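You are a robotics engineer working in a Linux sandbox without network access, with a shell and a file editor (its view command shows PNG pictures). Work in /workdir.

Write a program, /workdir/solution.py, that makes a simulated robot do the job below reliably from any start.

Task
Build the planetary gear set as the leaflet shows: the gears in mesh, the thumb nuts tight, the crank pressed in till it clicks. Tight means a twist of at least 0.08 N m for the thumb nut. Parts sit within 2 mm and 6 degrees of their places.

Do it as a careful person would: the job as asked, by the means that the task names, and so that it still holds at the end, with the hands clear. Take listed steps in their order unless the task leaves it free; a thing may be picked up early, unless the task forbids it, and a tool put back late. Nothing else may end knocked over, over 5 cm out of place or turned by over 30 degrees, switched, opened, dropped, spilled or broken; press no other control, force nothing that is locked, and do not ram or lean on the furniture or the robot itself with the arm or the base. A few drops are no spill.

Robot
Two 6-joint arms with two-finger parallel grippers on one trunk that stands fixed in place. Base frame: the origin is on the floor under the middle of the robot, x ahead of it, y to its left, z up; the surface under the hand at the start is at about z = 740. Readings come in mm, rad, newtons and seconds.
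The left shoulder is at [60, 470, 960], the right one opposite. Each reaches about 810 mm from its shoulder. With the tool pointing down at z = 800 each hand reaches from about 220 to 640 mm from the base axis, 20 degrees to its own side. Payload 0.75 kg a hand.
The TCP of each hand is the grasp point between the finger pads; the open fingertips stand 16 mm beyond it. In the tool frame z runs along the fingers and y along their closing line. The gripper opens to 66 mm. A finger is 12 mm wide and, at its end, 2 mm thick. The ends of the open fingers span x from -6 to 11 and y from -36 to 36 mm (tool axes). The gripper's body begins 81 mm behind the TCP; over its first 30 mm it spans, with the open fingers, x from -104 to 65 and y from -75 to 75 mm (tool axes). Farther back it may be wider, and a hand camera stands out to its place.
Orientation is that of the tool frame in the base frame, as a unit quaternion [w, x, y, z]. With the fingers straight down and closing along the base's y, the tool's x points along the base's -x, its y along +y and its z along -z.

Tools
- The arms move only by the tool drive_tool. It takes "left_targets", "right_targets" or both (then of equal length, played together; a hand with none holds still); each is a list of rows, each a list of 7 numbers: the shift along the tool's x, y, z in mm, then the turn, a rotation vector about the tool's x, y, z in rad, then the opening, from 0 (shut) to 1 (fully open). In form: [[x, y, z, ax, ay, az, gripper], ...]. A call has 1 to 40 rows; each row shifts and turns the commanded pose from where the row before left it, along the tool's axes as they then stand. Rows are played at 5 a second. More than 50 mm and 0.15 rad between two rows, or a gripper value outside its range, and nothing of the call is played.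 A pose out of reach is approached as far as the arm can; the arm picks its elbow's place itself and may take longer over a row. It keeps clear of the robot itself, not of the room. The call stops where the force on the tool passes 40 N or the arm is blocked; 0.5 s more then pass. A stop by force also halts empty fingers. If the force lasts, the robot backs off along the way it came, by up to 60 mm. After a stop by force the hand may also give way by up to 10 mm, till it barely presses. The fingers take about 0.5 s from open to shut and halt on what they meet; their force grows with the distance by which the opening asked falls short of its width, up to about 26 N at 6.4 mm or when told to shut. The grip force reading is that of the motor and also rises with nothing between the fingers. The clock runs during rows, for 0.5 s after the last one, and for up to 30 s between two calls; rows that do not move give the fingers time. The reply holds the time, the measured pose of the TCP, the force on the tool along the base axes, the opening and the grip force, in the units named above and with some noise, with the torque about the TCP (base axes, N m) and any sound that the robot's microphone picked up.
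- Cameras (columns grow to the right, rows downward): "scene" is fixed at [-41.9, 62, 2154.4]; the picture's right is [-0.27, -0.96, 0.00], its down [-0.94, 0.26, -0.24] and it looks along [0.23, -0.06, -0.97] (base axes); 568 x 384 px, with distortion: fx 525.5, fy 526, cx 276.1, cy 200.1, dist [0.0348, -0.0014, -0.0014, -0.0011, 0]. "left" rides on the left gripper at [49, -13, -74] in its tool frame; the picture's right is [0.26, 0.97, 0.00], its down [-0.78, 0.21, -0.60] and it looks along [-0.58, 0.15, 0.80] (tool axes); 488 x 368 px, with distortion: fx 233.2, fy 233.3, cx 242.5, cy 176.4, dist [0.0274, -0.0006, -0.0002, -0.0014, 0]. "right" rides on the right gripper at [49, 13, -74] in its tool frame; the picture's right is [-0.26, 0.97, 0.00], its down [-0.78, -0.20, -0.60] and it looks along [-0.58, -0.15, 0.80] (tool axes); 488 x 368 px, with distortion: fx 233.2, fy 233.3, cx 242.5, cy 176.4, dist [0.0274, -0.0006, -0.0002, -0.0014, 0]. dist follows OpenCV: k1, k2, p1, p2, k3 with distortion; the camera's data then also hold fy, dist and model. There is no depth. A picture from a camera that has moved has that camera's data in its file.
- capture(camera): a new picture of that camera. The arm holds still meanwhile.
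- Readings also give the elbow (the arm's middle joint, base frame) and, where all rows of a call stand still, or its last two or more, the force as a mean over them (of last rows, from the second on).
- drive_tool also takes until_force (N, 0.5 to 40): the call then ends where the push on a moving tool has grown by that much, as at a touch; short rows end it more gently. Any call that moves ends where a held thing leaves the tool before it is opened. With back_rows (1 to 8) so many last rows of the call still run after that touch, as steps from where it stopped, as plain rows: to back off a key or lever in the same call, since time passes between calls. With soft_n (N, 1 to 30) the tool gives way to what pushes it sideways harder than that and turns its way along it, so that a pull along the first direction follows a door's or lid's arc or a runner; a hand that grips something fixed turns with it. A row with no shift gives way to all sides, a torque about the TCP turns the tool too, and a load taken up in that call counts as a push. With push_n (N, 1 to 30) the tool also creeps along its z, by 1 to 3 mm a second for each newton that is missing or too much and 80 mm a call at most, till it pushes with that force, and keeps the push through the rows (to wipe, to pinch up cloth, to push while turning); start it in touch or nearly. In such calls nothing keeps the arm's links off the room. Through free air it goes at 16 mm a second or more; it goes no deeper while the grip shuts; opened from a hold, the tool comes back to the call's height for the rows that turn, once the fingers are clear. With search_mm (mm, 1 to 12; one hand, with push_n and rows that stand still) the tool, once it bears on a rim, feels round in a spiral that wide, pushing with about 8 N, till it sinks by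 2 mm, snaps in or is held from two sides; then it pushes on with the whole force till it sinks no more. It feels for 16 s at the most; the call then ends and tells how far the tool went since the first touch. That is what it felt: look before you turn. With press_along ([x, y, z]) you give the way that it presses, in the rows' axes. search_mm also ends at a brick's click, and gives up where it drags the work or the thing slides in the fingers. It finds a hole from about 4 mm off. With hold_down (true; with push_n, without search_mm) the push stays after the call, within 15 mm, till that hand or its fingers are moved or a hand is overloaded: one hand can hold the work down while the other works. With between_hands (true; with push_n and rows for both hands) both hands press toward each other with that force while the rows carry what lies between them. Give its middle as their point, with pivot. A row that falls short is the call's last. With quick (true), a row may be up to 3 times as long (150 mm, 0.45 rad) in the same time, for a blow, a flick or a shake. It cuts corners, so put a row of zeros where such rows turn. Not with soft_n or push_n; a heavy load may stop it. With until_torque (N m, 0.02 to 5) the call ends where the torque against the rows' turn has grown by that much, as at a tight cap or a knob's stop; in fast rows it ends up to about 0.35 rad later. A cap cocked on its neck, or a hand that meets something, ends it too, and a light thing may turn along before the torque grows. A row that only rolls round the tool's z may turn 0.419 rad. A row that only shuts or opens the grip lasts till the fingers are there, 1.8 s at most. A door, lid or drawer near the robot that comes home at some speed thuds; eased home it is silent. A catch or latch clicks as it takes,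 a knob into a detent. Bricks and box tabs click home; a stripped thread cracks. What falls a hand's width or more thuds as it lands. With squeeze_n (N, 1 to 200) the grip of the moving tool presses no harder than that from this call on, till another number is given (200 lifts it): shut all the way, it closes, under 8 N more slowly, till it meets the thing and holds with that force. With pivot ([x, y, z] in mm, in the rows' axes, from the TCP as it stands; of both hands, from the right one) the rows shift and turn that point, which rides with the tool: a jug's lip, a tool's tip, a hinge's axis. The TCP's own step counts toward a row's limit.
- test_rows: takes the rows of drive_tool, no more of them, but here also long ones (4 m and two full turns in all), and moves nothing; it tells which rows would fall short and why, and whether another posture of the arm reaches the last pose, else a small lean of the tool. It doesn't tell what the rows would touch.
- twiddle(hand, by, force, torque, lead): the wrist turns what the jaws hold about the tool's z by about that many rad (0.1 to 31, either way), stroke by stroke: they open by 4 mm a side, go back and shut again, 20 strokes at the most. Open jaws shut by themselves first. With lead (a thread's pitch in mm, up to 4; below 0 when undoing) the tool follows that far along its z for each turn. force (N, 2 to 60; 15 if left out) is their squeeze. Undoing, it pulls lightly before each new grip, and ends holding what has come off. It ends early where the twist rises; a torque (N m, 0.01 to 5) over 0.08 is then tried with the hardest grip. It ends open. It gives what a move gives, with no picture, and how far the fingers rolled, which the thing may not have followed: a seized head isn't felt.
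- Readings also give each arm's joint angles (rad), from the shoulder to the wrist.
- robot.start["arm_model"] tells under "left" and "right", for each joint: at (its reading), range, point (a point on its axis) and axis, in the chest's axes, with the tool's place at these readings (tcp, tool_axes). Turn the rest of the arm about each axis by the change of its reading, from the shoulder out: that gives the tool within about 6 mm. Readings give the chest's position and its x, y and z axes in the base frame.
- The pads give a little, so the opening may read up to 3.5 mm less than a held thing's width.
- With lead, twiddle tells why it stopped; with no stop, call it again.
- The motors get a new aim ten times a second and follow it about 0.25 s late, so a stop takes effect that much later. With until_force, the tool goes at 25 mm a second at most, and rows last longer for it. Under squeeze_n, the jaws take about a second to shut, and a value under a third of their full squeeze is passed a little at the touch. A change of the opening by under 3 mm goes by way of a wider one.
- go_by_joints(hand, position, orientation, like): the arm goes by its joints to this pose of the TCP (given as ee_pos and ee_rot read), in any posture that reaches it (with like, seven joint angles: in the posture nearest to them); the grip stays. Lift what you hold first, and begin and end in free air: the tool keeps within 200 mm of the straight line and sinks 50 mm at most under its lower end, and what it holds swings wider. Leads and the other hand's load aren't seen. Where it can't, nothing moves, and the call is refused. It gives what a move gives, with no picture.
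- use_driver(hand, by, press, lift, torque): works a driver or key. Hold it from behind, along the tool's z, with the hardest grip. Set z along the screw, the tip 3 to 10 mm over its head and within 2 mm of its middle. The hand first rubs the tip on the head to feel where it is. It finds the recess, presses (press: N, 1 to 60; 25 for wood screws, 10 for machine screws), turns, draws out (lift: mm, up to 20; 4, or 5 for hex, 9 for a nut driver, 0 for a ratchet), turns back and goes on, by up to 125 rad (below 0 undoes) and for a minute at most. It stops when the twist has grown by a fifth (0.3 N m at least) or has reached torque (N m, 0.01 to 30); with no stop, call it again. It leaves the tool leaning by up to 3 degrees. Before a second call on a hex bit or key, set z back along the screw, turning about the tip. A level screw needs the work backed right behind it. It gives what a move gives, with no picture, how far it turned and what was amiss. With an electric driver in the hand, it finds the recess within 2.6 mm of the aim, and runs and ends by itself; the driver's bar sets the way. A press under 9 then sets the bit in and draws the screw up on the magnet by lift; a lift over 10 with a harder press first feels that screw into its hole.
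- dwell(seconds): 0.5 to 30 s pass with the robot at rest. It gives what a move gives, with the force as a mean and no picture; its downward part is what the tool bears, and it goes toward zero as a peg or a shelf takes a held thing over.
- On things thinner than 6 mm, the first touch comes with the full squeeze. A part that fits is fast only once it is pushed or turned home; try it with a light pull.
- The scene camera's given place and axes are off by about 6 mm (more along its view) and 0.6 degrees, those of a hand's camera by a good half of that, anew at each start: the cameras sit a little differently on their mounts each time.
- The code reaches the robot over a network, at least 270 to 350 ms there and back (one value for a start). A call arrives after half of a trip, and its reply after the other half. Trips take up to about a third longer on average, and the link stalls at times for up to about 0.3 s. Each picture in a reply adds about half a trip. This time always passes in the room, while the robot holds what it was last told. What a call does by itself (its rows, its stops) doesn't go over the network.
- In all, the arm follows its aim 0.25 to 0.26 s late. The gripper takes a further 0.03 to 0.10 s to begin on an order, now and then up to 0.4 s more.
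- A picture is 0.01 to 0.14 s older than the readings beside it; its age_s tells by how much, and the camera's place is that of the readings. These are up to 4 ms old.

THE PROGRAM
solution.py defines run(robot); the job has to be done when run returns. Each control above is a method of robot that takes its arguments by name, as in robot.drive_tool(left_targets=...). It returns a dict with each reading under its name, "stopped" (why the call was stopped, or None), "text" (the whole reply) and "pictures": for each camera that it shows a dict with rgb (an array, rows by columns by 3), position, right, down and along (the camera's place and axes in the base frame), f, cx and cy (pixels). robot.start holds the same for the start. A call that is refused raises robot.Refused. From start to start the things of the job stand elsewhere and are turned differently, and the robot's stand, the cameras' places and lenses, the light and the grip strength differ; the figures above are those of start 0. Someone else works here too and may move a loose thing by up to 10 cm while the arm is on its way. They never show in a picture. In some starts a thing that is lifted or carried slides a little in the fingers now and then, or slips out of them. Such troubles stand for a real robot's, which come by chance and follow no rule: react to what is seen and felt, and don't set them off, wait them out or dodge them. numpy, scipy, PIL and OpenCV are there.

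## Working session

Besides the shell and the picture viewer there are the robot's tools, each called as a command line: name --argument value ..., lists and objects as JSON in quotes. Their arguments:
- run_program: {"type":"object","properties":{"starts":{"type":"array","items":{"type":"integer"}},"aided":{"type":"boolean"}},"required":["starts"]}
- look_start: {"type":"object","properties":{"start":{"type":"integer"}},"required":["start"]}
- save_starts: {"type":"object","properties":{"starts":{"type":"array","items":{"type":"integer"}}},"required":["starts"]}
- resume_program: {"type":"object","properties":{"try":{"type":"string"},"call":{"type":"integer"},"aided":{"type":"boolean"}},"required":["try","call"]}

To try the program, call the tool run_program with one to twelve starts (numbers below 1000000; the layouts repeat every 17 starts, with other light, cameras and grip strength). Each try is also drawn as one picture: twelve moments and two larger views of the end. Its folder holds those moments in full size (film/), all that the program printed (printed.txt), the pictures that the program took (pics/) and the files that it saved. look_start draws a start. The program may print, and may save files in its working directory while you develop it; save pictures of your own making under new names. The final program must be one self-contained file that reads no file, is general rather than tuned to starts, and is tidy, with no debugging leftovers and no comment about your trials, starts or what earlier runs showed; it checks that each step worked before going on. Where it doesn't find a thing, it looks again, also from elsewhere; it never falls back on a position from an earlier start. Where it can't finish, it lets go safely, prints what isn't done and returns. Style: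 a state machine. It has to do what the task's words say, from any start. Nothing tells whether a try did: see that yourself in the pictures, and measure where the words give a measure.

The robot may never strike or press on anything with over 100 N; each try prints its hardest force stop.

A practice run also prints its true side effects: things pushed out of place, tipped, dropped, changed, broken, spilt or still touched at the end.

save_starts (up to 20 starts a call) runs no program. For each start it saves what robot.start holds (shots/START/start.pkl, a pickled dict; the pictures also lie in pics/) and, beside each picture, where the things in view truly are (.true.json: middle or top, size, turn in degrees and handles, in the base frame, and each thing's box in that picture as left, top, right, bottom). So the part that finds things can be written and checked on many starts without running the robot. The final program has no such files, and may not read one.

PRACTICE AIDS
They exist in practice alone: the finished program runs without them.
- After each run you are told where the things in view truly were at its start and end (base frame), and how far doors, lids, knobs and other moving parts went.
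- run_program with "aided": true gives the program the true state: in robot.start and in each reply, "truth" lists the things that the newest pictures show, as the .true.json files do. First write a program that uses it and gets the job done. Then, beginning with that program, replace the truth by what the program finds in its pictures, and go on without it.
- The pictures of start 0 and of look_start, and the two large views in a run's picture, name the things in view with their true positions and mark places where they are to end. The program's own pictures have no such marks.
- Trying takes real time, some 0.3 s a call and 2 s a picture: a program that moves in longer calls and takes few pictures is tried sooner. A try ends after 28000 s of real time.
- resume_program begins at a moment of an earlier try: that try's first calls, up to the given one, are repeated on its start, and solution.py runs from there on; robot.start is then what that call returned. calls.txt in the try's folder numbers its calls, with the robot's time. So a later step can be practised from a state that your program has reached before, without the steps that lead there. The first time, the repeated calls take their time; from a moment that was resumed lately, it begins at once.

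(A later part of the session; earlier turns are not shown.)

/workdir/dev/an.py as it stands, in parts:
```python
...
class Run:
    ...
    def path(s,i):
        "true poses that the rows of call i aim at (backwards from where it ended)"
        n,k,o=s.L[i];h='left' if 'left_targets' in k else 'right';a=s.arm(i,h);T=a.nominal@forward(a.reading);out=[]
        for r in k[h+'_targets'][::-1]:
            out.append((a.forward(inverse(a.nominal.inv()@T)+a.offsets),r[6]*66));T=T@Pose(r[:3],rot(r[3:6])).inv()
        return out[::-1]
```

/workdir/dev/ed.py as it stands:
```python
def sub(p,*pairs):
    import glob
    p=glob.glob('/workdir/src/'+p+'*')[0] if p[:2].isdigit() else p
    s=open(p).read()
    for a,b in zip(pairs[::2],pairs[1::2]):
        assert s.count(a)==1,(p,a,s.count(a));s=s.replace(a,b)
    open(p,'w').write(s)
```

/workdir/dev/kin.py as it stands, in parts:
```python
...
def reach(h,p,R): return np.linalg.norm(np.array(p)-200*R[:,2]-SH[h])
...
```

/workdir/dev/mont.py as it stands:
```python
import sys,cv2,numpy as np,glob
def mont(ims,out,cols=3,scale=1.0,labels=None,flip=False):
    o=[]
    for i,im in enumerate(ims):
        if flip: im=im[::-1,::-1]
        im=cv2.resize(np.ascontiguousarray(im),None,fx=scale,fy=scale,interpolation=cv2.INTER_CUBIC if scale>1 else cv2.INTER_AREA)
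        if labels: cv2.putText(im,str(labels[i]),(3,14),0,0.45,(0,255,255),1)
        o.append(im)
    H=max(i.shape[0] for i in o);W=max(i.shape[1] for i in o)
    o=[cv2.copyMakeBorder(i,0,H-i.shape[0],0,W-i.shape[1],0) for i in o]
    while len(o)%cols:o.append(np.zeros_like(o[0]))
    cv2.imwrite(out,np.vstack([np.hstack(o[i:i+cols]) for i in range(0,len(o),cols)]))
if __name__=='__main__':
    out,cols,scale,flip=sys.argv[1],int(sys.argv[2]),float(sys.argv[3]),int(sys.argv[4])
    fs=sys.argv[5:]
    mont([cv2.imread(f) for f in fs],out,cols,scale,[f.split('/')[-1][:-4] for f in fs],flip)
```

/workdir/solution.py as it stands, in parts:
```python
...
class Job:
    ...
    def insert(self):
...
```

View /workdir/runs/029_start140/film.png

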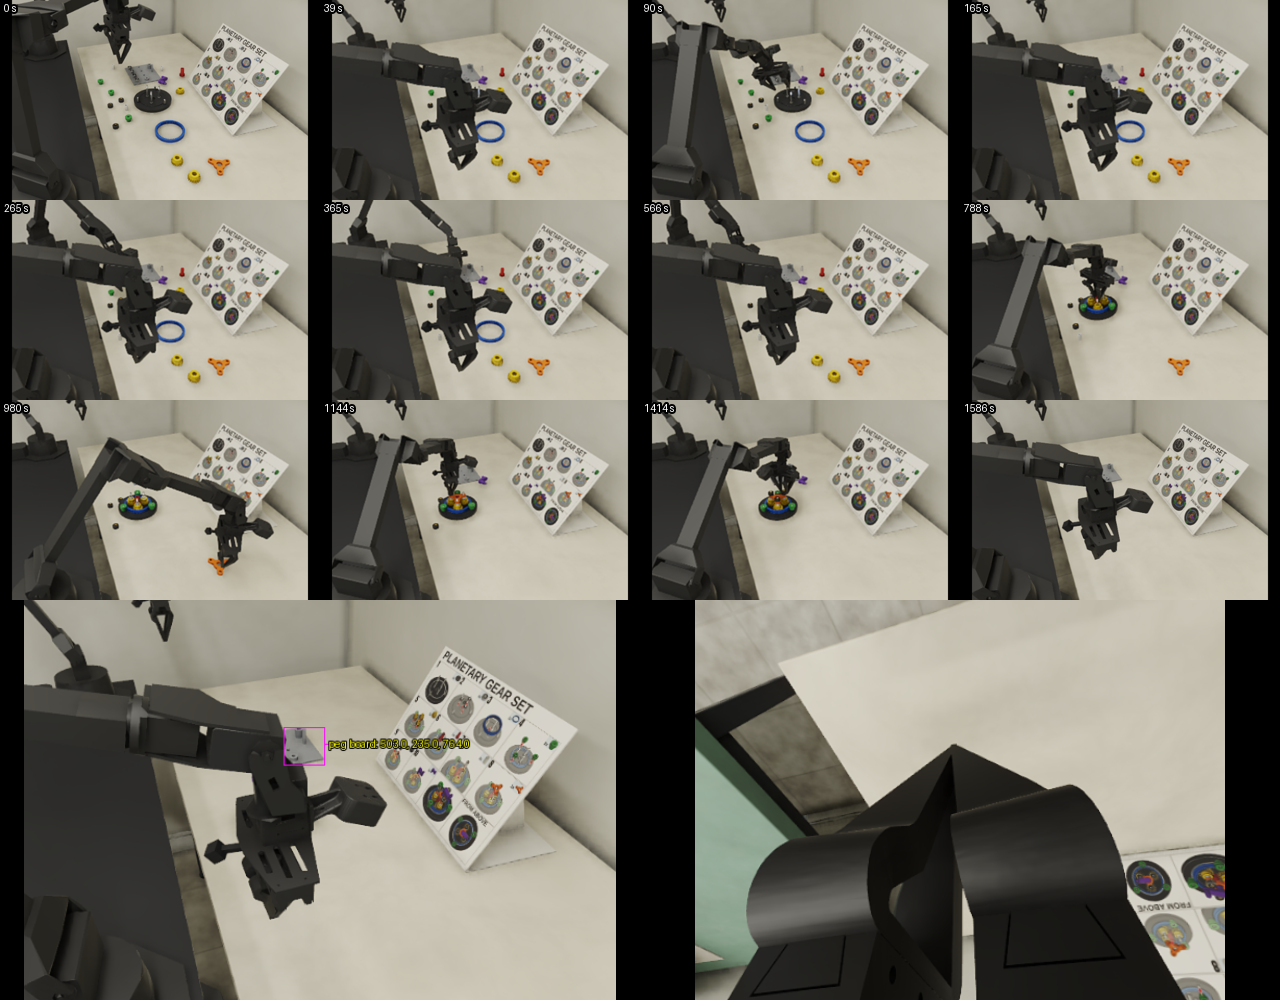

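```bash
cd /workdir; cat src/*.py > /tmp/final_v4.py; python dev/mont.py v/a.png 4 0.8 1 $(for s in 126 127 128 129 130 131 133 140; do ls runs/029_start$s/pics/*.png | tail -1; done)
```

```text
(no output)
```

View /workdir/v/a.png

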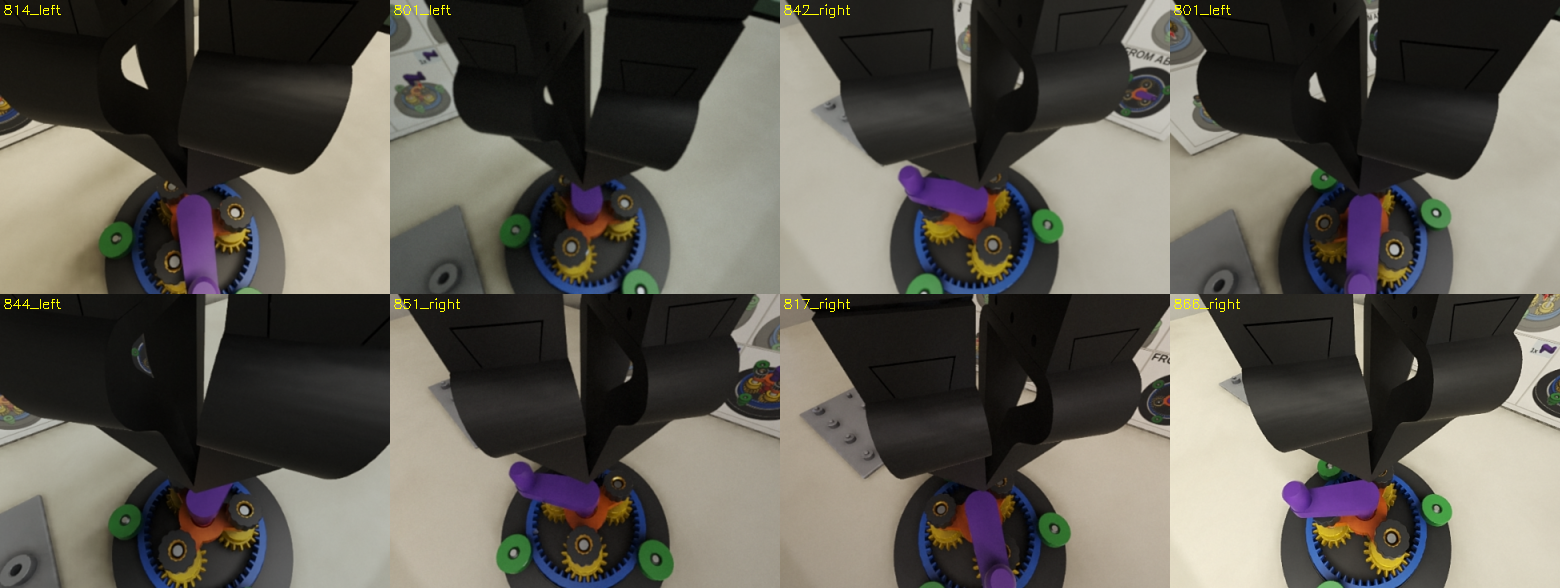

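```bash
cd /workdir && python - <<'E'
import sys; sys.path.insert(0,'dev')
from ed import sub
sub('90','''print(f"Stopped in {state.__name__}: {str(reason)[:70]}")''','''print(f"Interrupted in {state.__name__}: {str(reason).split(';')[0]}")''')
E
cat src/*.py > solution.py && python solution.py && python - <<'E'
import ast,re,collections
s=open('/workdir/solution.py').read();t=ast.parse(s)
words=collections.Counter(re.findall(r'[A-Za-z_]\w*',s))
names=set()
for n in ast.walk(t):
    if isinstance(n,(ast.FunctionDef,ast.ClassDef)): names.add(n.name)
    elif isinstance(n,ast.Name) and isinstance(n.ctx,ast.Store): names.add(n.id)
    elif isinstance(n,ast.Attribute) and isinstance(n.ctx,ast.Store): names.add(n.attr)
    elif isinstance(n,ast.alias): names.add(n.asname or n.name)
    elif isinstance(n,ast.arg): names.add(n.arg)
print('unused',[n for n in names if words[n]<2]);print('longest line',max(map(len,s.splitlines())),len(s.splitlines()))
E
grep -nE "open\(|pickle|truth|print\(|sleep|import " solution.py; grep -nE "#" solution.py | grep -v -- "----"; cat src/00_head.py
```

```text
unused ['__call__', '__matmul__']
longest line 142 2142
1:import math
2:from collections import Counter, namedtuple
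3:from contextlib import suppress
4:from copy import copy
5:from functools import cached_property, lru_cache
6:from itertools import combinations, islice, product
8:import cv2
9:import numpy as np
10:from scipy.optimize import least_squares
11:from scipy.spatial import ConvexHull, cKDTree
12:from scipy.spatial.transform import Rotation
1486:            print(f"Interrupted in {state.__name__}: {str(reason).split(';')[0]}")
2130:            print(f"Not fitted: {count} x {name}")
124:STIFFNESS = np.array([43, 265, 227, 78, 37, 10.4]) * 1000  # N mm per rad
165:        self.balks = []  # joint angles at which the arm would go no farther
506:# One finger by sections: z, x from and to, y from and to (y counts from the half gap).
512:BLOAT = 0.3  # px by which blur and glare make a thing look wider or narrower
513:SWELL = 0.25  # mm by which its size may differ from its shape's
814:# The leaflet's steps, with the heights at which a part first meets its place, is let go and is home.
1451:AWKWARD = 6.5  # cost of a plan from which a way in two legs is looked for
1452:PATIENCE = 9  # times that a state may be entered for one step
1453:LEAD = 1.25 / (2 * np.pi)  # mm per rad
1454:STROKE = 2.75  # rad, either way
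1455:SNUG, FIRM, TIGHT = 175.0, 235.0, 330.0  # N mm at the hand's joint, of which friction takes up to 110
1692:            self.plan = None  # it is stood up first: a leaning hand has little room between the studs
import math
from collections import Counter, namedtuple
from contextlib import suppress
from copy import copy
from functools import cached_property, lru_cache
from itertools import combinations, islice, product

import cv2
import numpy as np
from scipy.optimize import least_squares
from scipy.spatial import ConvexHull, cKDTree
from scipy.spatial.transform import Rotation
```

```bash
cd /workdir && cat src/75_search.py src/60_eye.py
```

```text
# ---------------------------------------------------------------- finding things

CELL = 4.0
GRID = np.stack(np.meshgrid(np.arange(180, 800, CELL), np.arange(-600, 600, CELL), [0.0], indexing="ij"), -1)[:, :, 0]


def top_view(views, z):
    """Saturation and value on a level plane, as most of the views show them; 0 where none does."""
    points = GRID + z * UP
    colours = np.array([view.sample(view.project(points), view.colours)[..., 1:] for view in views])
    unseen = np.array([~view.sees(points.reshape(-1, 3), [TRUNK]).reshape(GRID.shape[:2]) for view in views])
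    return np.moveaxis(np.ma.median(np.ma.array(colours, mask=np.stack([unseen] * 2, -1)), 0).filled(0), -1, 0)


def best_patch(mask, outline):
    """Where on the grid a mask is most like an outline with nothing round it, and how much."""
    half = int(norm(outline).max() * 1.3 / CELL)
    inner, outer = (cv2.fillPoly(np.zeros((2 * half + 1,) * 2, np.float32),
                                 [np.round(outline[:, ::-1] * size / CELL + half).astype(np.int32)], 1) for size in (1, 1.25))
    pattern = inner / inner.sum() - (outer - inner) / (outer - inner).sum()
    score = cv2.filter2D(mask.astype(np.float32), -1, pattern, borderType=cv2.BORDER_CONSTANT)
    return score.max(), GRID.reshape(-1, 3)[score.argmax()]


def before_leaflet(bench):
    return bench.leaflet.pose.inv()(GRID + TABLE * UP)[..., 2] >= 0 if bench.leaflet else True


def find_base(views):
    _, value = top_view(views, TABLE + PLATE_TOP)
    score, spot = best_patch((value > 0) & (value < 0.55), BASE.slabs[0].loops[0])
    return Body(BASE, Pose(spot + TABLE * UP)) if score > 0.45 else None


def find_tray(views, bench):
    saturation, value = top_view(views, TABLE + TRAY_TOP)
    whiteness = value * (1 - saturation)
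    whiteness /= cv2.morphologyEx(whiteness, cv2.MORPH_CLOSE, np.ones((55, 55))) + 1e-6
    shade = np.clip((0.95 - whiteness) / 0.25, 0, 1) * (value > 0.3) * (saturation < 0.35)
    shade *= before_leaflet(bench) & (bench.base.distance(GRID + (TABLE + 9) * UP) > 5)
    outline = TRAY.slabs[0].loops[0]
    patches = [(*best_patch(shade, outline @ rot_z(-yaw)[:2, :2]), yaw) for yaw in np.arange(0, 180, 5) * DEG]
    _, spot, yaw = max(patches, key=lambda patch: patch[0])
    poses = [Pose(spot + TABLE * UP, rot_z(yaw + flip)) for flip in np.arange(4) * np.pi / 2]
    stocked = Shape(*TRAY.slabs, marks=[TRAY.marks] + [BEARING.shape.marks + np.r_[peg, np.zeros(8)] for peg in TRAY_PEGS], creases=0)
    views = sorted(views, key=lambda view: -view.sees(poses[0](TRAY.skin)).mean() / norm(view.camera.p - poses[0].p) ** 0.3)
    fits = [Fit(view, Body(stocked, pose), firmness((5, 5, 0.3), (0.2, 0.2, 4)), [bench.base], (12, 8, 5, 3, 2, 1.5))
            for view in views[:3] for pose in search(view, stocked, poses, 30, keep=2)]
    fits = [fit for fit in fits if fit.quality > 0.5 and fit.support > 300]
    return Body(TRAY, max(fits, key=lambda fit: fit.support).pose) if fits else None


def find_tabletop(views, bench):
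    """For each grid cell, how far it lies inside the part of the table that is seen to be free to use."""
    saturation, value = top_view(views, TABLE)
    surface = ((value > 0.62) & (saturation < 0.3)).astype(np.uint8)
    certain = [part for part in bench.loose if confirmation(views, bench, part) > (0.5 if part.kind.coloured else 0.7)]
    things = np.vstack([body.pose(body.shape.skin) for body in [bench.base, *certain]])
    cv2.fillPoly(surface, [np.round((hull(things[:, :2]) - GRID[0, 0, :2]) / CELL).astype(np.int32)[:, ::-1]], 1)
    surface = cv2.morphologyEx(surface, cv2.MORPH_CLOSE, np.ones((5, 5))) & before_leaflet(bench)
    surface[(GRID[..., :2] < things[:, :2].min(0) - 20).any(-1) | (GRID[..., :2] > things[:, :2].max(0) + 20).any(-1)] = 0
    return CELL * cv2.distanceTransform(np.pad(surface, 1), cv2.DIST_L2, 5)[1:-1, 1:-1]


def printed_points(views):
    """Points that are recognised in two of the views."""
    sift, matcher = cv2.SIFT_create(500), cv2.BFMatcher(crossCheck=True)
    features = []
    for view in views:
        keys, looks = sift.detectAndCompute(cv2.cvtColor(view.picture["rgb"], cv2.COLOR_RGB2GRAY), None)
        if len(keys) > 10:
            rays = unit(view.ray([key.pt for key in keys]))
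            free = view.sees(view.camera.p + 200 * rays)
            features += [(view.camera.p, rays[free], looks[free])] * bool(free.any())
    points = [np.zeros((0, 3))]
    for (a, rays_a, looks_a), (b, rays_b, looks_b) in combinations(features, 2):
        if 80 < norm(a - b) < 300:
            pairs = np.array([(m.queryIdx, m.trainIdx) for m in matcher.match(looks_a, looks_b)])
            u, v = rays_a[pairs[:, 0]], rays_b[pairs[:, 1]]
            normal = np.cross(u, v)
            depth = (np.cross(b - a, v) * normal).sum(1) / (normal ** 2).sum(1)
            met = (np.abs(unit(normal) @ (b - a)) < 2.5) & (norm(normal) > 0.15) & (depth > 120) & (depth < 800)
            points.append((a + u * depth[:, None])[met])
    return np.vstack(points)


def find_leaflet(views):
    """The leaflet as a board through the printed points that lie above the table."""
    points = printed_points(views)
    points = points[points[:, 2] > TABLE + 25]
    if len(points) < 20:
        return None
    a, b, c = points[np.random.default_rng(0).integers(len(points), size=(3, 1500))]
    normals = unit(np.cross(b - a, c - a))
    flat = np.abs(points @ normals.T - (a * normals).sum(1)) < 3
    flat &= (np.abs(normals[:, 2]) < 0.8) & (norm(normals) > 0.5)
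    points = points[flat[:, flat.sum(0).argmax()]]
    if len(points) < 20:
        return None
    normal = np.linalg.svd(points - points.mean(0), full_matrices=False)[2][2]
    normal *= np.sign(normal[2])
    along = unit(np.cross(UP, normal))
    slope = np.cross(normal, along)
    foot = points.mean(0) - slope * (points[:, 2].mean() - TABLE) / slope[2]
    left, right = np.percentile((points - foot) @ along, [0.3, 99.7]) + [-18, 27]
    board = Slab(-25, 2, np.array([[left, -5], [right, -5], [right, 330], [left, 330]]), tone=None)
    return Body(Shape(board), Pose(foot, np.c_[along, slope, normal]))


def blobs(view, mask):
    """Middle pixel, area and wholeness of each patch of a mask."""
    count, _, stats, middles = cv2.connectedComponentsWithStats(mask.astype(np.uint8))
    for (x, y, width, height, area), middle in zip(stats[1:], middles[1:]):
        yield middle, area, 0 < x < mask.shape[1] - width and 0 < y < mask.shape[0] - height


def hints(view, bench):
    """Places in a view that may show a loose part: (promise, view, pixel, kinds that it could be)."""
    hue, saturation, value = np.moveaxis(view.colours, -1, 0)
    around = cv2.morphologyEx(value, cv2.MORPH_CLOSE, np.ones((45, 45)))
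    masks = [(kind.colour(hue, saturation, value), [kind], 90) for kind in KINDS if kind.coloured]
    masks.append((value < 0.55 * around, [kind for kind in KINDS if not kind.coloured], 12))
    masks.append((value < 0.8 * cv2.morphologyEx(value, cv2.MORPH_CLOSE, np.ones((15, 15))), [SLEEVE], 12))
    for mask, kinds, least in masks:
        for pixel, area, whole in blobs(view, mask):
            spot = view.on_level(pixel, TABLE + 12)
            distance = norm(spot - view.camera.p)
            size = area * (distance / view.focal[0]) ** 2 / norm(view.ray(pixel)) ** 3
            if least < size < 6 * max(kind.shape.size for kind in kinds) ** 2 and distance < 520 and spot[0] > 170:
                yield -distance - 200 * (not whole) - 2000 * (SLEEVE in kinds) - 1000 * (kinds == [SLEEVE]), view, pixel, kinds
    for top in bench.tray.pose(TRAY_PEGS + 7 * UP) if bench.tray else ():
        if view.sees(top[None])[0]:
            yield -norm(top - view.camera.p) - 1000, view, view.project(top), [BEARING]


def likeness(view, kind, fit, others):
    """How well a fitted part matches the picture in edges and colour, from 0 to 1."""
    rows, pixels, across = view.outline(Body(kind.shape, fit.pose), others)
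    if fit.support < 15 or len(rows) < 10:
        return 0.0
    inside = view.colours[tuple(np.round(pixels - across).astype(int).T[::-1])]
    offsets, sureness = view.find_edges(pixels, across, rows[:, 9], 1.5)
    _, patch, crowding = np.unique(pixels // 3 @ [1, 1000], return_inverse=True, return_counts=True)
    by_length = np.average(sureness * (np.abs(offsets) < 1), weights=rows[:, 10] / crowding[patch])
    return min(fit.quality, by_length + 0.05) * min(1.0, kind.colour(*inside.T).mean() / 0.6)


def resting(pose, shift=3.0):
    """What is known of a part that lies on something, before it is looked at."""
    if abs(pose.R[2, 2]) > 0.99:
        return firmness((shift, shift, 0.25), (0.2, 0.2, 8))
    return firmness((shift, shift, 2.5), (8, 8, 10))


def locate(view, bench, kind, poses, span, without=None):
    """The best match for a part near the poses, and its likeness."""
    others = bench.bodies(without)
    fits = [Fit(view, Body(kind.shape, pose), resting(pose), others, (3, 2, 1.5) if abs(pose.R[2, 2]) > 0.99 else (8, 5, 5, 3, 2, 1.5))
            for pose in search(view, kind.shape, poses, span, others, keep=4 + len(poses) // 200)]
    most = max([fit.support for fit in fits] + [1])
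    return max([(likeness(view, kind, fit, others) * (fit.support / most) ** 0.3, Part(kind, fit.pose)) for fit in fits],
               key=lambda match: match[0], default=(0.0, None))


def confirmation(views, bench, part):
    """The mean likeness of a part in the three views that show its place best."""
    others = bench.bodies(part)
    near = sorted((view for view in views if view.sees(part.middle[None])[0]), key=lambda v: norm(v.camera.p - part.middle))
    scores = []
    for view in near:
        if len(scores) < 3 and visible_share(view, part, others) > (0.5 if part.kind.coloured else 0.7):
            scores.append(locate(view, bench, part.kind, [part.pose], 2, part)[0])
    return (sum(scores) + 0.1) / (len(scores) + 0.3)


def footing(view, bench, pixel, kind, unusual):
    """The point on which a part stands if it shows at a pixel."""
    share = 0.6 if kind.coloured else 0.35 if unusual else 0.9
    height = 20 if kind is BEARING and not unusual else share * min(kind.shape.height, 25)
    return bench.under(view.on_level(pixel, TABLE + height), kind)


def identify(views, bench, view, spot, kind, unusual):
    """A part of the kind that lies near a spot and how sure that is, or (0, None)."""
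    score, part = locate(view, bench, kind, list(kind.poses(spot, unusual)), 0.7 * kind.shape.size + 3 + 5 * unusual)
    if score < 0.42:
        return 0.0, None
    depths = [0] if abs(part.pose.R[2, 2]) > 0.99 else [0, -6, 6, 12]
    along_sight = [Part(kind, part.pose.moved(depth * unit(view.camera.p - part.middle))) for depth in depths]
    scores = [confirmation(views, bench, part) - 0.004 * abs(depth) for part, depth in zip(along_sight, depths)]
    part = along_sight[np.argmax(scores)]
    overlap = -bench.room(part.pose(part.shape.skin), bench.leaflet if kind.coloured else None)
    if overlap > 3 or visible_share(view, part, bench.bodies()) < 0.5:
        return 0.0, None
    known = bench.loose + [other for other in bench.fitted + bench.phantoms if other.kind is kind]
    if any(other.kind is not RING and norm((other.middle - part.middle)[:2]) < 12 for other in known):
        return 0.0, None
    easily_imagined = not kind.coloured and len(depths) > 1
    return max(scores) - 0.17 * easily_imagined, part


def find_parts(views, bench, sought=KINDS, unusual=False):
    """Adds the parts that are missing, as far as the views show them."""
    wanted = {kind: bench.missing(kind) * (kind in sought) for kind in KINDS}
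    found = []
    for _, view, pixel, kinds in sorted((h for view in views for h in hints(view, bench)), key=lambda hint: -hint[0]):
        open_kinds = [kind for kind in kinds if sum(score > 0.6 and part.kind is kind for score, part in found) < wanted[kind]]
        if not open_kinds:
            continue
        sight = np.array([view.on_level(pixel, TABLE + z) for z in range(18 if kinds == [BEARING] else 9, 70, 3)])
        explained = any(body.distance(sight).min() < 2.5 for body in bench.bodies()) or any(
            part.kind in kinds and norm(sight - part.middle).min() < part.shape.size for part in bench.loose)
        if explained or not view.sees(sight[:1], [TRUNK, *filter(None, [bench.leaflet])])[0]:
            continue
        matches = [identify(views, bench, view, footing(view, bench, pixel, kind, unusual), kind, unusual) for kind in open_kinds]
        if not unusual and kinds[0].coloured and 0 < matches[0][0] < 0.7:
            matches.append(identify(views, bench, view, footing(view, bench, pixel, kinds[0], True), kinds[0], True))
        score, part = max(matches, key=lambda match: match[0], default=(0.0, None))
        if score > 0.45:
            found.append((score, part))
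            bench.loose.append(part)
    for _, part in sorted(found, key=lambda match: match[0]):
        if bench.missing(part.kind) < 0:
            bench.loose.remove(part)


def find_on_base(views, bench, kind):
    """Adds a part of the kind if the views show one that lies loose on the base or on what is fitted to it."""
    base = bench.base
    spots = [base.pose(step.site + step.seat * UP) for step in STEPS[len(bench.fitted):] if step.kind is kind]
    for spot in GRID[::4, ::4][norm((GRID[::4, ::4] - base.pose.p)[..., :2]) < BASE.radius - 1]:
        column = spot + np.arange(TABLE + 75, TABLE, -1)[:, None] * UP
        spots.append(column[np.any([body.distance(column) < 0.5 for body in [base, *bench.fitted]], 0).argmax()])
    matches = []
    for view, spot in product(views, spots):
        points = kind.shape.skin + spot
        points = points[view.sees(points)]
        if len(points) and kind.colour(*view.sample(view.project(points), view.colours).T).mean() > 0.3:
            matches.append(identify(views, bench, view, spot, kind, True))
    score, part = max(matches, key=lambda match: match[0], default=(0.0, None))
    if score > (0.45 if kind.coloured else 0.75):
        bench.loose.append(part)


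# ---------------------------------------------------------------- hand cameras and their calibration

def finger_edges(gap):
    lines = [((-1.88, 0, 15.62), (-16.44, 4.01, -25), (-1, -1, 0)), ((-1.88, 0, 15.62), (7.88, 0, 15.62), (0, -1, 1)),
             ((7.88, 2, 15.62), (13.86, 14.92, -14), (1, 0, 1))]
    return Shape(marks=[straight(*(np.array(line) + [[0, gap / 2, 0]] * np.array([[1], [1], [0]])) * [1, side, 1], DARK)
                        for line in lines for side in (1, -1)])


class Eye:
    """The camera on one hand."""

    def __init__(self, arm):
        self.arm = arm
        self.stated = self.mount = arm.pose.inv() @ camera_pose(arm.robot.start["pictures"][arm.side])

    def tool(self, picture):
        return self.arm.forward(picture["reading"] + self.arm.offsets)

    def view(self, picture):
        tool = self.tool(picture)
        return View(picture, tool @ self.mount, tool, picture["gap"])

    def look(self):
        arm = self.arm
        picture = arm.robot.capture(camera=arm.side)["pictures"][arm.side]
        return self.view(dict(picture, eye=self, reading=arm.reading, gap=arm.gap))


def renewed(views):
    """The same pictures under the latest calibration."""
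    return [view.picture["eye"].view(view.picture) for view in views]


class Calibration:
    """Finds joint offsets and the mounts of arms and cameras from things on the table and from the fingers."""

    SPREAD = np.r_[np.array([0.8, 0.5, 0.6, 2, 1.8, 2.5]) * DEG, 3, 3, 3, np.full(3, 0.3 * DEG), 5, 2, 2, np.full(2, 0.25 * DEG)]

    def __init__(self, eyes):
        self.eyes = eyes
        self.errors = np.zeros(2 * len(self.SPREAD))
        self.stands = np.zeros((0, 3))
        self.sightings = []

    def stand(self, index):
        x, y, yaw = self.stands[index]
        return Pose([x, y, TABLE], rot_z(yaw))

    def new_stand(self, pose):
        """Registers a thing that stands still on the table."""
        self.stands = np.vstack([self.stands, [pose.p[0], pose.p[1], heading(pose.R[:, 0])]])
        return len(self.stands) - 1

    def record(self, view, fit, pivot, stand, doubt=0):
        spread = np.linalg.inv(fit.information + firmness(50, 30)) + np.linalg.inv(firmness(0.15, 0.08)) + doubt
        self.sightings.append((view.picture, view.camera.inv() @ fit.pose @ Pose(pivot), Pose(pivot),
                               np.linalg.cholesky(np.linalg.inv(spread)).T, stand))

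    def add_base(self, view, stand):
        """Uses a picture if the base is found in it."""
        first = all(sighting[-1] != stand for sighting in self.sightings)
        seen = sum(s[0]["eye"] is view.picture["eye"] and s[-1] is not None for s in self.sightings)
        turns = range(0, 120, 6) if first else (-6, -3, 0, 3, 6) if seen < 3 else (0,)
        guesses = search(view, BASE, [self.stand(stand) @ Pose(R=rot_z(a * DEG)) for a in turns], 50 if seen < 3 else 20)
        fits = [Fit(view, Body(BASE, pose), firmness(15, 5), windows=(12, 8, 5, 3, 2, 1.5)) for pose in guesses]
        fit = max(fits, key=lambda f: f.support, default=None)
        if fit is None or fit.quality < 0.6 or fit.support < 100:
            return False
        if first:
            self.stands[stand, 2] = heading(fit.pose.R[:, 0])
        self.record(view, fit, BASE.middle, stand)
        tips = Fit(View(view.picture, view.camera), Body(finger_edges(view.gap), view.tool), firmness(3, 0.4),
                   windows=(25, 15, 8, 4, 2, 1.5) if seen < 2 else (6, 3, 2, 1.5), pivot=np.zeros(3))
        if tips.quality > 0.75:
            self.record(view, tips, np.zeros(3), None)
        self.solve()
        return True

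    def add_landmark(self, body, views):
        """Uses the direction, and nothing else, in which a small upright thing shows in the views."""
        prior = firmness(3, (0.1, 0.1, 3))
        fits = [(view, Fit(view, body, prior, windows=(4, 2, 1.5))) for view in views]
        fits = [(view, fit) for view, fit in fits if fit.quality > 0.55]
        if len(fits) > 1:
            stand = self.new_stand(body.pose)
            for view, fit in fits:
                ray = np.r_[unit(body.middle - view.camera.p), 0, 0, 0]
                fit.information += firmness(50, 0.1)
                self.record(view, fit, body.shape.middle, stand, 100 * np.outer(ray, ray) + np.diag([0, 0, 0, 1, 1, 1]))

    def misfit(self, values):
        self.errors, self.stands = values[:len(self.errors)].copy(), values[len(self.errors):].reshape(-1, 3).copy()
        for eye, own in zip(self.eyes, self.errors.reshape(2, -1) * self.SPREAD):
            eye.arm.offsets, eye.mount = own[:6], eye.stated.turned(rot(own[9:12]), eye.stated.p).moved(own[6:9])
            eye.arm.shoulder = eye.arm.nominal @ Pose(own[12:15], rot([*own[15:], 0]))
        seen, expected = [], []
        tools = {id(picture): picture for picture, *_ in self.sightings}
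        tools = {key: picture["eye"].tool(picture) for key, picture in tools.items()}
        for picture, in_camera, pivot, _, stand in self.sightings:
            seen.append(tools[id(picture)] @ picture["eye"].mount @ in_camera)
            expected.append((tools[id(picture)] if stand is None else self.stand(stand)) @ pivot)
        misses = np.c_[[a.p - b.p for a, b in zip(seen, expected)], rot_log([a.R @ b.R.T for a, b in zip(seen, expected)])]
        misses = np.einsum("nij,nj->ni", [sighting[3] for sighting in self.sightings], misses)
        return np.r_[self.errors, (misses / (1 + norm(misses)[:, None] ** 2 / 25) ** 0.25).ravel(), self.stands.ravel() * 1e-6]

    def solve(self):
        start = np.r_[self.errors, self.stands.ravel()]
        self.misfit(least_squares(self.misfit, start, method="lm", ftol=1e-3, x_scale="jac").x)
```

```bash
cd /workdir && python - <<'E'
p='src/00_head.py';s=open(p).read()
open(p,'w').write('''"""Builds the planetary gear set in the leaflet's order.

The state machine (Job) surveys the table with the hand cameras, calibrates the arms on what it sees and brings the
base within reach. Then it fetches each part, sights it together with its place, puts it in and checks that it is home.
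Lengths are in mm, angles in rad.
"""

'''+s)
E
cat src/*.py > solution.py && python solution.py && cp solution.py /tmp/final_v4.py && md5sum solution.py
```

```text
d2aa9e6bb9ef405d2e747424dc5ddac2  solution.py
```

run_program --starts '[134,135,136,137,138,139,141,142]'

```text
start 134: the program ran to its end; ended at 1479 s after 781 calls; force stops 0; side effects: none; picture: runs/030_start134/film.png
truly, at the start (base frame, mm): gear set base middle [423.0, 28.0, 775.0], turned -178.0 degrees; ball bearing middle [411.0, 286.0, 756.0], turned -88.0 degrees; ball bearing middle [412.0, 241.0, 756.0], turned -88.0 degrees; ball bearing middle [414.0, 196.0, 756.0], turned -88.0 degrees; ball bearing middle [415.0, 151.0, 756.0], turned -88.0 degrees; ring gear middle [517.0, -157.0, 747.0], turned -77.0 degrees; planet gear middle [229.0, -321.0, 751.0], turned -48.0 degrees; spacer sleeve middle [467.0, 184.0, 759.0], turned 97.0 degrees; planet gear middle [350.0, -365.0, 751.0], turned -3.0 degrees; spacer sleeve middle [360.0, 135.0, 753.0], turned 11.0 degrees; planet gear middle [472.0, -312.0, 751.0], turned 78.0 degrees; spacer sleeve middle [290.0, 330.0, 753.0], turned -14.0 degrees; guide roller middle [514.0, 382.0, 750.0], turned 147.0 degrees; guide roller middle [218.0, 307.0, 750.0], turned -29.0 degrees; guide roller middle [601.0, 185.0, 750.0], turned -1.0 degrees; sun gear middle [317.0, 209.0, 763.0], turned -104.0 degrees
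truly, at the end (base frame, mm): gear set base middle [381.0, -28.0, 775.0], turned -170.0 degrees; ring gear middle [382.0, -28.0, 763.0], turned -25.0 degrees; planet gear middle [387.0, -58.0, 769.0], turned -43.0 degrees; planet gear middle [353.0, -18.0, 769.0], turned 38.0 degrees; planet gear middle [405.0, -9.0, 769.0], turned 117.0 degrees; guide roller middle [371.0, 36.0, 770.0], turned 97.0 degrees; guide roller middle [443.0, -51.0, 770.0], turned 87.0 degrees; guide roller middle [331.0, -70.0, 770.0], turned -22.0 degrees; sun gear middle [381.0, -27.0, 776.0], turned 178.0 degrees; spider plate middle [382.0, -35.0, 795.0], turned -171.0 degrees; thumb nut middle [386.0, -57.0, 807.0], turned 58.0 degrees; thumb nut middle [353.0, -17.0, 807.0], turned 50.0 degrees; thumb nut middle [404.0, -9.0, 807.0], turned 16.0 degrees; crank middle [397.0, -15.0, 818.0], turned 38.0 degrees; peg board middle [462.0, 220.0, 764.0], turned -88.0 degrees

start 135: the program ran to its end; ended at 1658 s after 849 calls; force stops 0; side effects: none; picture: runs/030_start135/film.png
truly, at the start (base frame, mm): gear set base middle [603.0, 52.0, 775.0], turned -78.0 degrees; ball bearing middle [568.0, 355.0, 756.0], turned -83.0 degrees; ball bearing middle [573.0, 310.0, 756.0], turned -83.0 degrees; ball bearing middle [579.0, 265.0, 756.0], turned -83.0 degrees; ball bearing middle [584.0, 221.0, 756.0], turned -83.0 degrees; ring gear middle [611.0, -150.0, 747.0], turned -149.0 degrees; planet gear middle [359.0, 50.0, 751.0], turned -162.0 degrees; spacer sleeve middle [670.0, 230.0, 759.0], turned -6.0 degrees; planet gear middle [498.0, -372.0, 751.0], turned -124.0 degrees; spacer sleeve middle [371.0, 272.0, 753.0], turned 55.0 degrees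; planet gear middle [318.0, -217.0, 751.0], turned 9.0 degrees; spacer sleeve middle [399.0, 238.0, 753.0], turned 24.0 degrees; guide roller middle [412.0, -8.0, 750.0], turned -108.0 degrees; guide roller middle [462.0, 213.0, 750.0], turned -135.0 degrees; guide roller middle [446.0, 436.0, 750.0], turned -116.0 degrees; sun gear middle [476.0, 279.0, 763.0], turned -48.0 degrees
truly, at the end (base frame, mm): gear set base middle [392.0, 41.0, 775.0], turned -82.0 degrees; ring gear middle [392.0, 41.0, 763.0], turned -132.0 degrees; planet gear middle [373.0, 65.0, 769.0], turned -155.0 degrees; planet gear middle [381.0, 14.0, 769.0], turned -75.0 degrees; planet gear middle [421.0, 46.0, 769.0], turned 105.0 degrees; guide roller middle [327.0, 31.0, 770.0], turned -99.0 degrees; guide roller middle [432.0, -10.0, 770.0], turned 159.0 degrees; guide roller middle [416.0, 102.0, 770.0], turned -172.0 degrees; sun gear middle [392.0, 42.0, 776.0], turned -91.0 degrees; spider plate middle [387.0, 48.0, 795.0], turned 38.0 degrees; thumb nut middle [373.0, 65.0, 807.0], turned 62.0 degrees; thumb nut middle [381.0, 14.0, 807.0], turned 109.0 degrees; thumb nut middle [421.0, 46.0, 807.0], turned 4.0 degrees; crank middle [409.0, 30.0, 818.0], turned -36.0 degrees

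start 136: the program ran to its end; ended at 1453 s after 764 calls; force stops 0; side effects: none; picture: runs/030_start136/film.png
truly, at the start (base frame, mm): gear set base middle [459.0, 47.0, 775.0], turned -92.0 degrees; ball bearing middle [404.0, 352.0, 756.0], turned -90.0 degrees; ball bearing middle [404.0, 307.0, 756.0], turned -90.0 degrees; ball bearing middle [404.0, 262.0, 756.0], turned -90.0 degrees; ball bearing middle [404.0, 217.0, 756.0], turned -90.0 degrees; ring gear middle [465.0, -135.0, 747.0], turned -62.0 degrees; planet gear middle [614.0, -241.0, 751.0], turned -119.0 degrees; spacer sleeve middle [568.0, 167.0, 753.0], turned -58.0 degrees; planet gear middle [326.0, -108.0, 751.0], turned -80.0 degrees; spacer sleeve middle [321.0, 135.0, 753.0], turned -133.0 degrees; planet gear middle [373.0, -341.0, 751.0], turned 29.0 degrees; spacer sleeve middle [288.0, 22.0, 753.0], turned -159.0 degrees; guide roller middle [226.0, 308.0, 750.0], turned -117.0 degrees; guide roller middle [290.0, 408.0, 750.0], turned 167.0 degrees; guide roller middle [439.0, 443.0, 750.0], turned 20.0 degrees; sun gear middle [242.0, 227.0, 763.0], turned -119.0 degrees
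truly, at the end (base frame, mm): gear set base middle [391.0, 45.0, 775.0], turned -92.0 degrees; ring gear middle [391.0, 45.0, 763.0], turned -19.0 degrees; planet gear middle [422.0, 44.0, 769.0], turned -99.0 degrees; spacer sleeve middle [376.0, 19.0, 778.0], turned -66.0 degrees; planet gear middle [377.0, 71.0, 769.0], turned -39.0 degrees; planet gear middle [376.0, 19.0, 769.0], turned 62.0 degrees; guide roller middle [423.0, -13.0, 770.0], turned -11.0 degrees; guide roller middle [326.0, 47.0, 770.0], turned 120.0 degrees; guide roller middle [426.0, 100.0, 770.0], turned -24.0 degrees; sun gear middle [391.0, 46.0, 776.0], turned -142.0 degrees; spider plate middle [387.0, 52.0, 795.0], turned 28.0 degrees; thumb nut middle [377.0, 71.0, 807.0], turned -135.0 degrees; thumb nut middle [421.0, 44.0, 807.0], turned -134.0 degrees; thumb nut middle [375.0, 19.0, 807.0], turned -78.0 degrees; crank middle [382.0, 64.0, 818.0], turned 117.0 degrees; peg board middle [453.0, 285.0, 764.0], turned -90.0 degrees

start 137: the program ran to its end; ended at 1482 s after 763 calls; force stops 0; side effects: none; picture: runs/030_start137/film.png
truly, at the start (base frame, mm): gear set base middle [479.0, 29.0, 775.0], turned -84.0 degrees; ball bearing middle [452.0, 364.0, 756.0], turned -92.0 degrees; ball bearing middle [451.0, 319.0, 756.0], turned -92.0 degrees; ball bearing middle [450.0, 274.0, 756.0], turned -92.0 degrees; ball bearing middle [449.0, 229.0, 756.0], turned -92.0 degrees; ring gear middle [508.0, -142.0, 747.0], turned -100.0 degrees; planet gear middle [377.0, -165.0, 751.0], turned 174.0 degrees; spacer sleeve middle [413.0, 152.0, 753.0], turned 75.0 degrees; planet gear middle [288.0, -126.0, 751.0], turned 96.0 degrees;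 spacer sleeve middle [630.0, 144.0, 753.0], turned 4.0 degrees; planet gear middle [616.0, 2.0, 751.0], turned -78.0 degrees; spacer sleeve middle [285.0, 298.0, 753.0], turned -4.0 degrees; guide roller middle [393.0, 422.0, 750.0], turned 169.0 degrees; guide roller middle [615.0, 317.0, 750.0], turned -72.0 degrees; guide roller middle [389.0, 242.0, 750.0], turned 170.0 degrees; sun gear middle [292.0, 143.0, 763.0], turned 109.0 degrees
truly, at the end (base frame, mm): gear set base middle [400.0, -40.0, 775.0], turned -93.0 degrees; ring gear middle [400.0, -40.0, 763.0], turned -97.0 degrees; planet gear middle [386.0, -14.0, 769.0], turned 176.0 degrees; spacer sleeve middle [386.0, -14.0, 778.0], turned 56.0 degrees; planet gear middle [384.0, -66.0, 769.0], turned 97.0 degrees; planet gear middle [430.0, -42.0, 769.0], turned -145.0 degrees; guide roller middle [435.0, 15.0, 770.0], turned 6.0 degrees; guide roller middle [335.0, -37.0, 770.0], turned -79.0 degrees; guide roller middle [430.0, -98.0, 770.0], turned -9.0 degrees; sun gear middle [399.0, -40.0, 776.0], turned -165.0 degrees; spider plate middle [407.0, -40.0, 795.0], turned -93.0 degrees; thumb nut middle [384.0, -66.0, 807.0], turned 59.0 degrees; thumb nut middle [430.0, -42.0, 807.0], turned 87.0 degrees; thumb nut middle [386.0, -14.0, 807.0], turned -12.0 degrees; crank middle [398.0, -60.0, 818.0], turned -94.0 degrees; peg board middle [501.0, 295.0, 764.0], turned -92.0 degrees

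start 138: the program ran to its end; ended at 1652 s after 880 calls; force stops 0; side effects: none; picture: runs/030_start138/film.png
truly, at the start (base frame, mm): gear set base middle [534.0, 91.0, 775.0], turned -85.0 degrees; ball bearing middle [504.0, 402.0, 756.0], turned -90.0 degrees; ball bearing middle [504.0, 357.0, 756.0], turned -90.0 degrees; ball bearing middle [504.0, 313.0, 756.0], turned -92.0 degrees; ball bearing middle [504.0, 268.0, 756.0], turned -90.0 degrees; ring gear middle [622.0, -101.0, 747.0], turned -116.0 degrees; planet gear middle [427.0, 269.0, 751.0], turned 20.0 degrees; spacer sleeve middle [669.0, 210.0, 753.0], turned 54.0 degrees; planet gear middle [524.0, -247.0, 751.0], turned 67.0 degrees; spacer sleeve middle [680.0, 130.0, 753.0], turned -133.0 degrees; planet gear middle [459.0, -52.0, 751.0], turned 25.0 degrees; spacer sleeve middle [551.0, 370.0, 759.0], turned 104.0 degrees; guide roller middle [352.0, 162.0, 750.0], turned -170.0 degrees; guide roller middle [391.0, -20.0, 750.0], turned 7.0 degrees; guide roller middle [398.0, 354.0, 750.0], turned -5.0 degrees; sun gear middle [608.0, 214.0, 763.0], turned 48.0 degrees
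truly, at the end (base frame, mm): gear set base middle [390.0, 52.0, 775.0], turned -74.0 degrees; ring gear middle [389.0, 52.0, 763.0], turned -49.0 degrees; planet gear middle [419.0, 60.0, 769.0], turned -7.0 degrees; planet gear middle [383.0, 23.0, 769.0], turned 113.0 degrees; planet gear middle [369.0, 72.0, 769.0], turned 34.0 degrees; guide roller middle [406.0, 115.0, 770.0], turned -168.0 degrees; guide roller middle [437.0, 6.0, 770.0], turned 3.0 degrees; guide roller middle [327.0, 34.0, 770.0], turned -44.0 degrees; spider plate middle [397.0, 54.0, 795.0], turned -73.0 degrees; thumb nut middle [368.0, 73.0, 807.0], turned -75.0 degrees; thumb nut middle [419.0, 60.0, 807.0], turned -57.0 degrees; thumb nut middle [383.0, 23.0, 807.0], turned -167.0 degrees; crank middle [379.0, 70.0, 818.0], turned 120.0 degrees; peg board middle [553.0, 335.0, 764.0], turned -90.0 degrees

start 139: the program ran to its end; ended at 1430 s after 729 calls; force stops 0; side effects: none; picture: runs/030_start139/film.png
truly, at the start (base frame, mm): gear set base middle [388.0, 29.0, 775.0], turned -96.0 degrees; ball bearing middle [306.0, 321.0, 756.0], turned -90.0 degrees; ball bearing middle [306.0, 276.0, 756.0], turned -90.0 degrees; ball bearing middle [306.0, 231.0, 756.0], turned -90.0 degrees; ball bearing middle [306.0, 186.0, 756.0], turned -90.0 degrees; ring gear middle [418.0, -140.0, 747.0], turned -175.0 degrees; planet gear middle [245.0, -154.0, 751.0], turned 72.0 degrees; spacer sleeve middle [530.0, 229.0, 753.0], turned 91.0 degrees; planet gear middle [405.0, -306.0, 751.0], turned 31.0 degrees; spacer sleeve middle [516.0, -22.0, 753.0], turned 99.0 degrees; planet gear middle [315.0, -326.0, 751.0], turned 151.0 degrees; spacer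 sleeve middle [273.0, 380.0, 753.0], turned 109.0 degrees; guide roller middle [465.0, 171.0, 750.0], turned -78.0 degrees; guide roller middle [249.0, 271.0, 750.0], turned -83.0 degrees; guide roller middle [225.0, 342.0, 750.0], turned -175.0 degrees; sun gear middle [500.0, 320.0, 763.0], turned -49.0 degrees
truly, at the end (base frame, mm): gear set base middle [386.0, 31.0, 775.0], turned -98.0 degrees; ring gear middle [385.0, 30.0, 763.0], turned 154.0 degrees; planet gear middle [375.0, 59.0, 769.0], turned -3.0 degrees; planet gear middle [416.0, 26.0, 769.0], turned -7.0 degrees; planet gear middle [367.0, 7.0, 769.0], turned -164.0 degrees; guide roller middle [426.0, 82.0, 770.0], turned -92.0 degrees; guide roller middle [321.0, 40.0, 770.0], turned -111.0 degrees; guide roller middle [410.0, -30.0, 770.0], turned -64.0 degrees; spider plate middle [393.0, 30.0, 795.0], turned -98.0 degrees; thumb nut middle [375.0, 59.0, 807.0], turned -32.0 degrees; thumb nut middle [415.0, 27.0, 807.0], turned -44.0 degrees; thumb nut middle [367.0, 7.0, 807.0], turned -67.0 degrees; crank middle [369.0, 44.0, 818.0], turned 141.0 degrees; peg board middle [355.0, 254.0, 764.0], turned -90.0 degrees

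start 141: the program ran to its end; ended at 1403 s after 752 calls; force stops 0; side effects: none; picture: runs/030_start141/film.png
truly, at the start (base frame, mm): gear set base middle [435.0, 86.0, 775.0], turned -84.0 degrees; ball bearing middle [404.0, 353.0, 756.0], turned -90.0 degrees; ball bearing middle [404.0, 308.0, 756.0], turned -90.0 degrees; ball bearing middle [404.0, 263.0, 756.0], turned -90.0 degrees; ball bearing middle [404.0, 218.0, 756.0], turned -90.0 degrees; ring gear middle [506.0, -115.0, 747.0], turned 60.0 degrees; planet gear middle [291.0, 208.0, 751.0], turned -98.0 degrees; spacer sleeve middle [323.0, 381.0, 753.0], turned 35.0 degrees; planet gear middle [427.0, -298.0, 751.0], turned 50.0 degrees; spacer sleeve middle [594.0, 280.0, 753.0], turned 101.0 degrees; planet gear middle [277.0, -215.0, 751.0], turned 36.0 degrees; spacer sleeve middle [250.0, 292.0, 753.0], turned -177.0 degrees; guide roller middle [577.0, 177.0, 750.0], turned 116.0 degrees; guide roller middle [218.0, 384.0, 750.0], turned 86.0 degrees; guide roller middle [451.0, 447.0, 750.0], turned 98.0 degrees; sun gear middle [566.0, 51.0, 763.0], turned -140.0 degrees
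truly, at the end (base frame, mm): gear set base middle [393.0, 41.0, 775.0], turned -86.0 degrees; ring gear middle [393.0, 41.0, 763.0], turned 83.0 degrees; planet gear middle [423.0, 44.0, 769.0], turned -97.0 degrees; planet gear middle [376.0, 66.0, 769.0], turned 163.0 degrees; planet gear middle [380.0, 14.0, 769.0], turned 44.0 degrees; guide roller middle [328.0, 37.0, 770.0], turned 73.0 degrees; guide roller middle [430.0, -13.0, 770.0], turned -61.0 degrees; guide roller middle [422.0, 100.0, 770.0], turned 56.0 degrees; spider plate middle [388.0, 48.0, 795.0], turned 34.0 degrees; thumb nut middle [380.0, 14.0, 807.0], turned -137.0 degrees; thumb nut middle [376.0, 66.0, 807.0], turned 120.0 degrees; thumb nut middle [423.0, 43.0, 807.0], turned 166.0 degrees; crank middle [377.0, 56.0, 818.0], turned 138.0 degrees; peg board middle [453.0, 285.0, 764.0], turned -90.0 degrees

start 142: the program ran to its end; ended at 1514 s after 803 calls; force stops 0; side effects: none; picture: runs/030_start142/film.png
truly, at the start (base frame, mm): gear set base middle [414.0, 2.0, 775.0], turned -87.0 degrees; ball bearing middle [461.0, 281.0, 756.0], turned -76.0 degrees; ball bearing middle [472.0, 238.0, 756.0], turned -76.0 degrees; ball bearing middle [484.0, 194.0, 756.0], turned -76.0 degrees; ball bearing middle [495.0, 151.0, 756.0], turned -76.0 degrees; ring gear middle [483.0, -186.0, 747.0], turned 144.0 degrees; planet gear middle [283.0, -168.0, 751.0], turned -144.0 degrees; spacer sleeve middle [348.0, 376.0, 753.0], turned 40.0 degrees; planet gear middle [250.0, -72.0, 751.0], turned 151.0 degrees; spacer sleeve middle [296.0, 58.0, 753.0], turned -154.0 degrees; planet gear middle [337.0, -278.0, 751.0], turned 16.0 degrees; spacer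 sleeve middle [392.0, 357.0, 753.0], turned -54.0 degrees; guide roller middle [298.0, 330.0, 750.0], turned 148.0 degrees; guide roller middle [585.0, -2.0, 750.0], turned -152.0 degrees; guide roller middle [243.0, 57.0, 750.0], turned 108.0 degrees; sun gear middle [238.0, 169.0, 763.0], turned -45.0 degrees
truly, at the end (base frame, mm): gear set base middle [394.0, -43.0, 775.0], turned -88.0 degrees; ring gear middle [394.0, -42.0, 763.0], turned 126.0 degrees; planet gear middle [378.0, -17.0, 769.0], turned -137.0 degrees; planet gear middle [380.0, -69.0, 769.0], turned 122.0 degrees; planet gear middle [424.0, -41.0, 769.0], turned 21.0 degrees; guide roller middle [425.0, 16.0, 770.0], turned -119.0 degrees; guide roller middle [429.0, -98.0, 770.0], turned -79.0 degrees; guide roller middle [329.0, -45.0, 770.0], turned 33.0 degrees; sun gear middle [394.0, -43.0, 776.0], turned 20.0 degrees; spider plate middle [401.0, -43.0, 795.0], turned -88.0 degrees; thumb nut middle [424.0, -42.0, 807.0], turned 131.0 degrees; thumb nut middle [380.0, -69.0, 807.0], turned -123.0 degrees; thumb nut middle [378.0, -17.0, 807.0], turned -105.0 degrees; crank middle [414.0, -47.0, 818.0], turned -13.0 degrees; peg board middle [526.0, 228.0, 764.0], turned -76.0 degrees
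```

```bash
cd /workdir; for s in 134 135 136 137 138 139 141 142; do echo "== $s"; cat runs/030_start$s/printed.txt; done; tail -12 runs/030_start134/calls.txt | cut -c1-200; python dev/mont.py v/a.png 4 0.8 1 $(for s in 134 135 136 137 138 139 141 142; do ls runs/030_start$s/pics/*.png | tail -1; done)
```

```text
== 134
== 135
== 136
== 137
== 138
== 139
== 141
== 142
770 1459.7 s drive_tool
771 1461.9 s drive_tool
772 1464.2 s drive_tool
773 1465.2 s drive_tool
774 1466.2 s drive_tool
775 1467.3 s drive_tool
776 1468.4 s drive_tool
777 1469.8 s drive_tool
778 1472.2 s drive_tool
779 1472.6 s capture
780 1478.1 s drive_tool
781 1479.2 s go_by_joints
```

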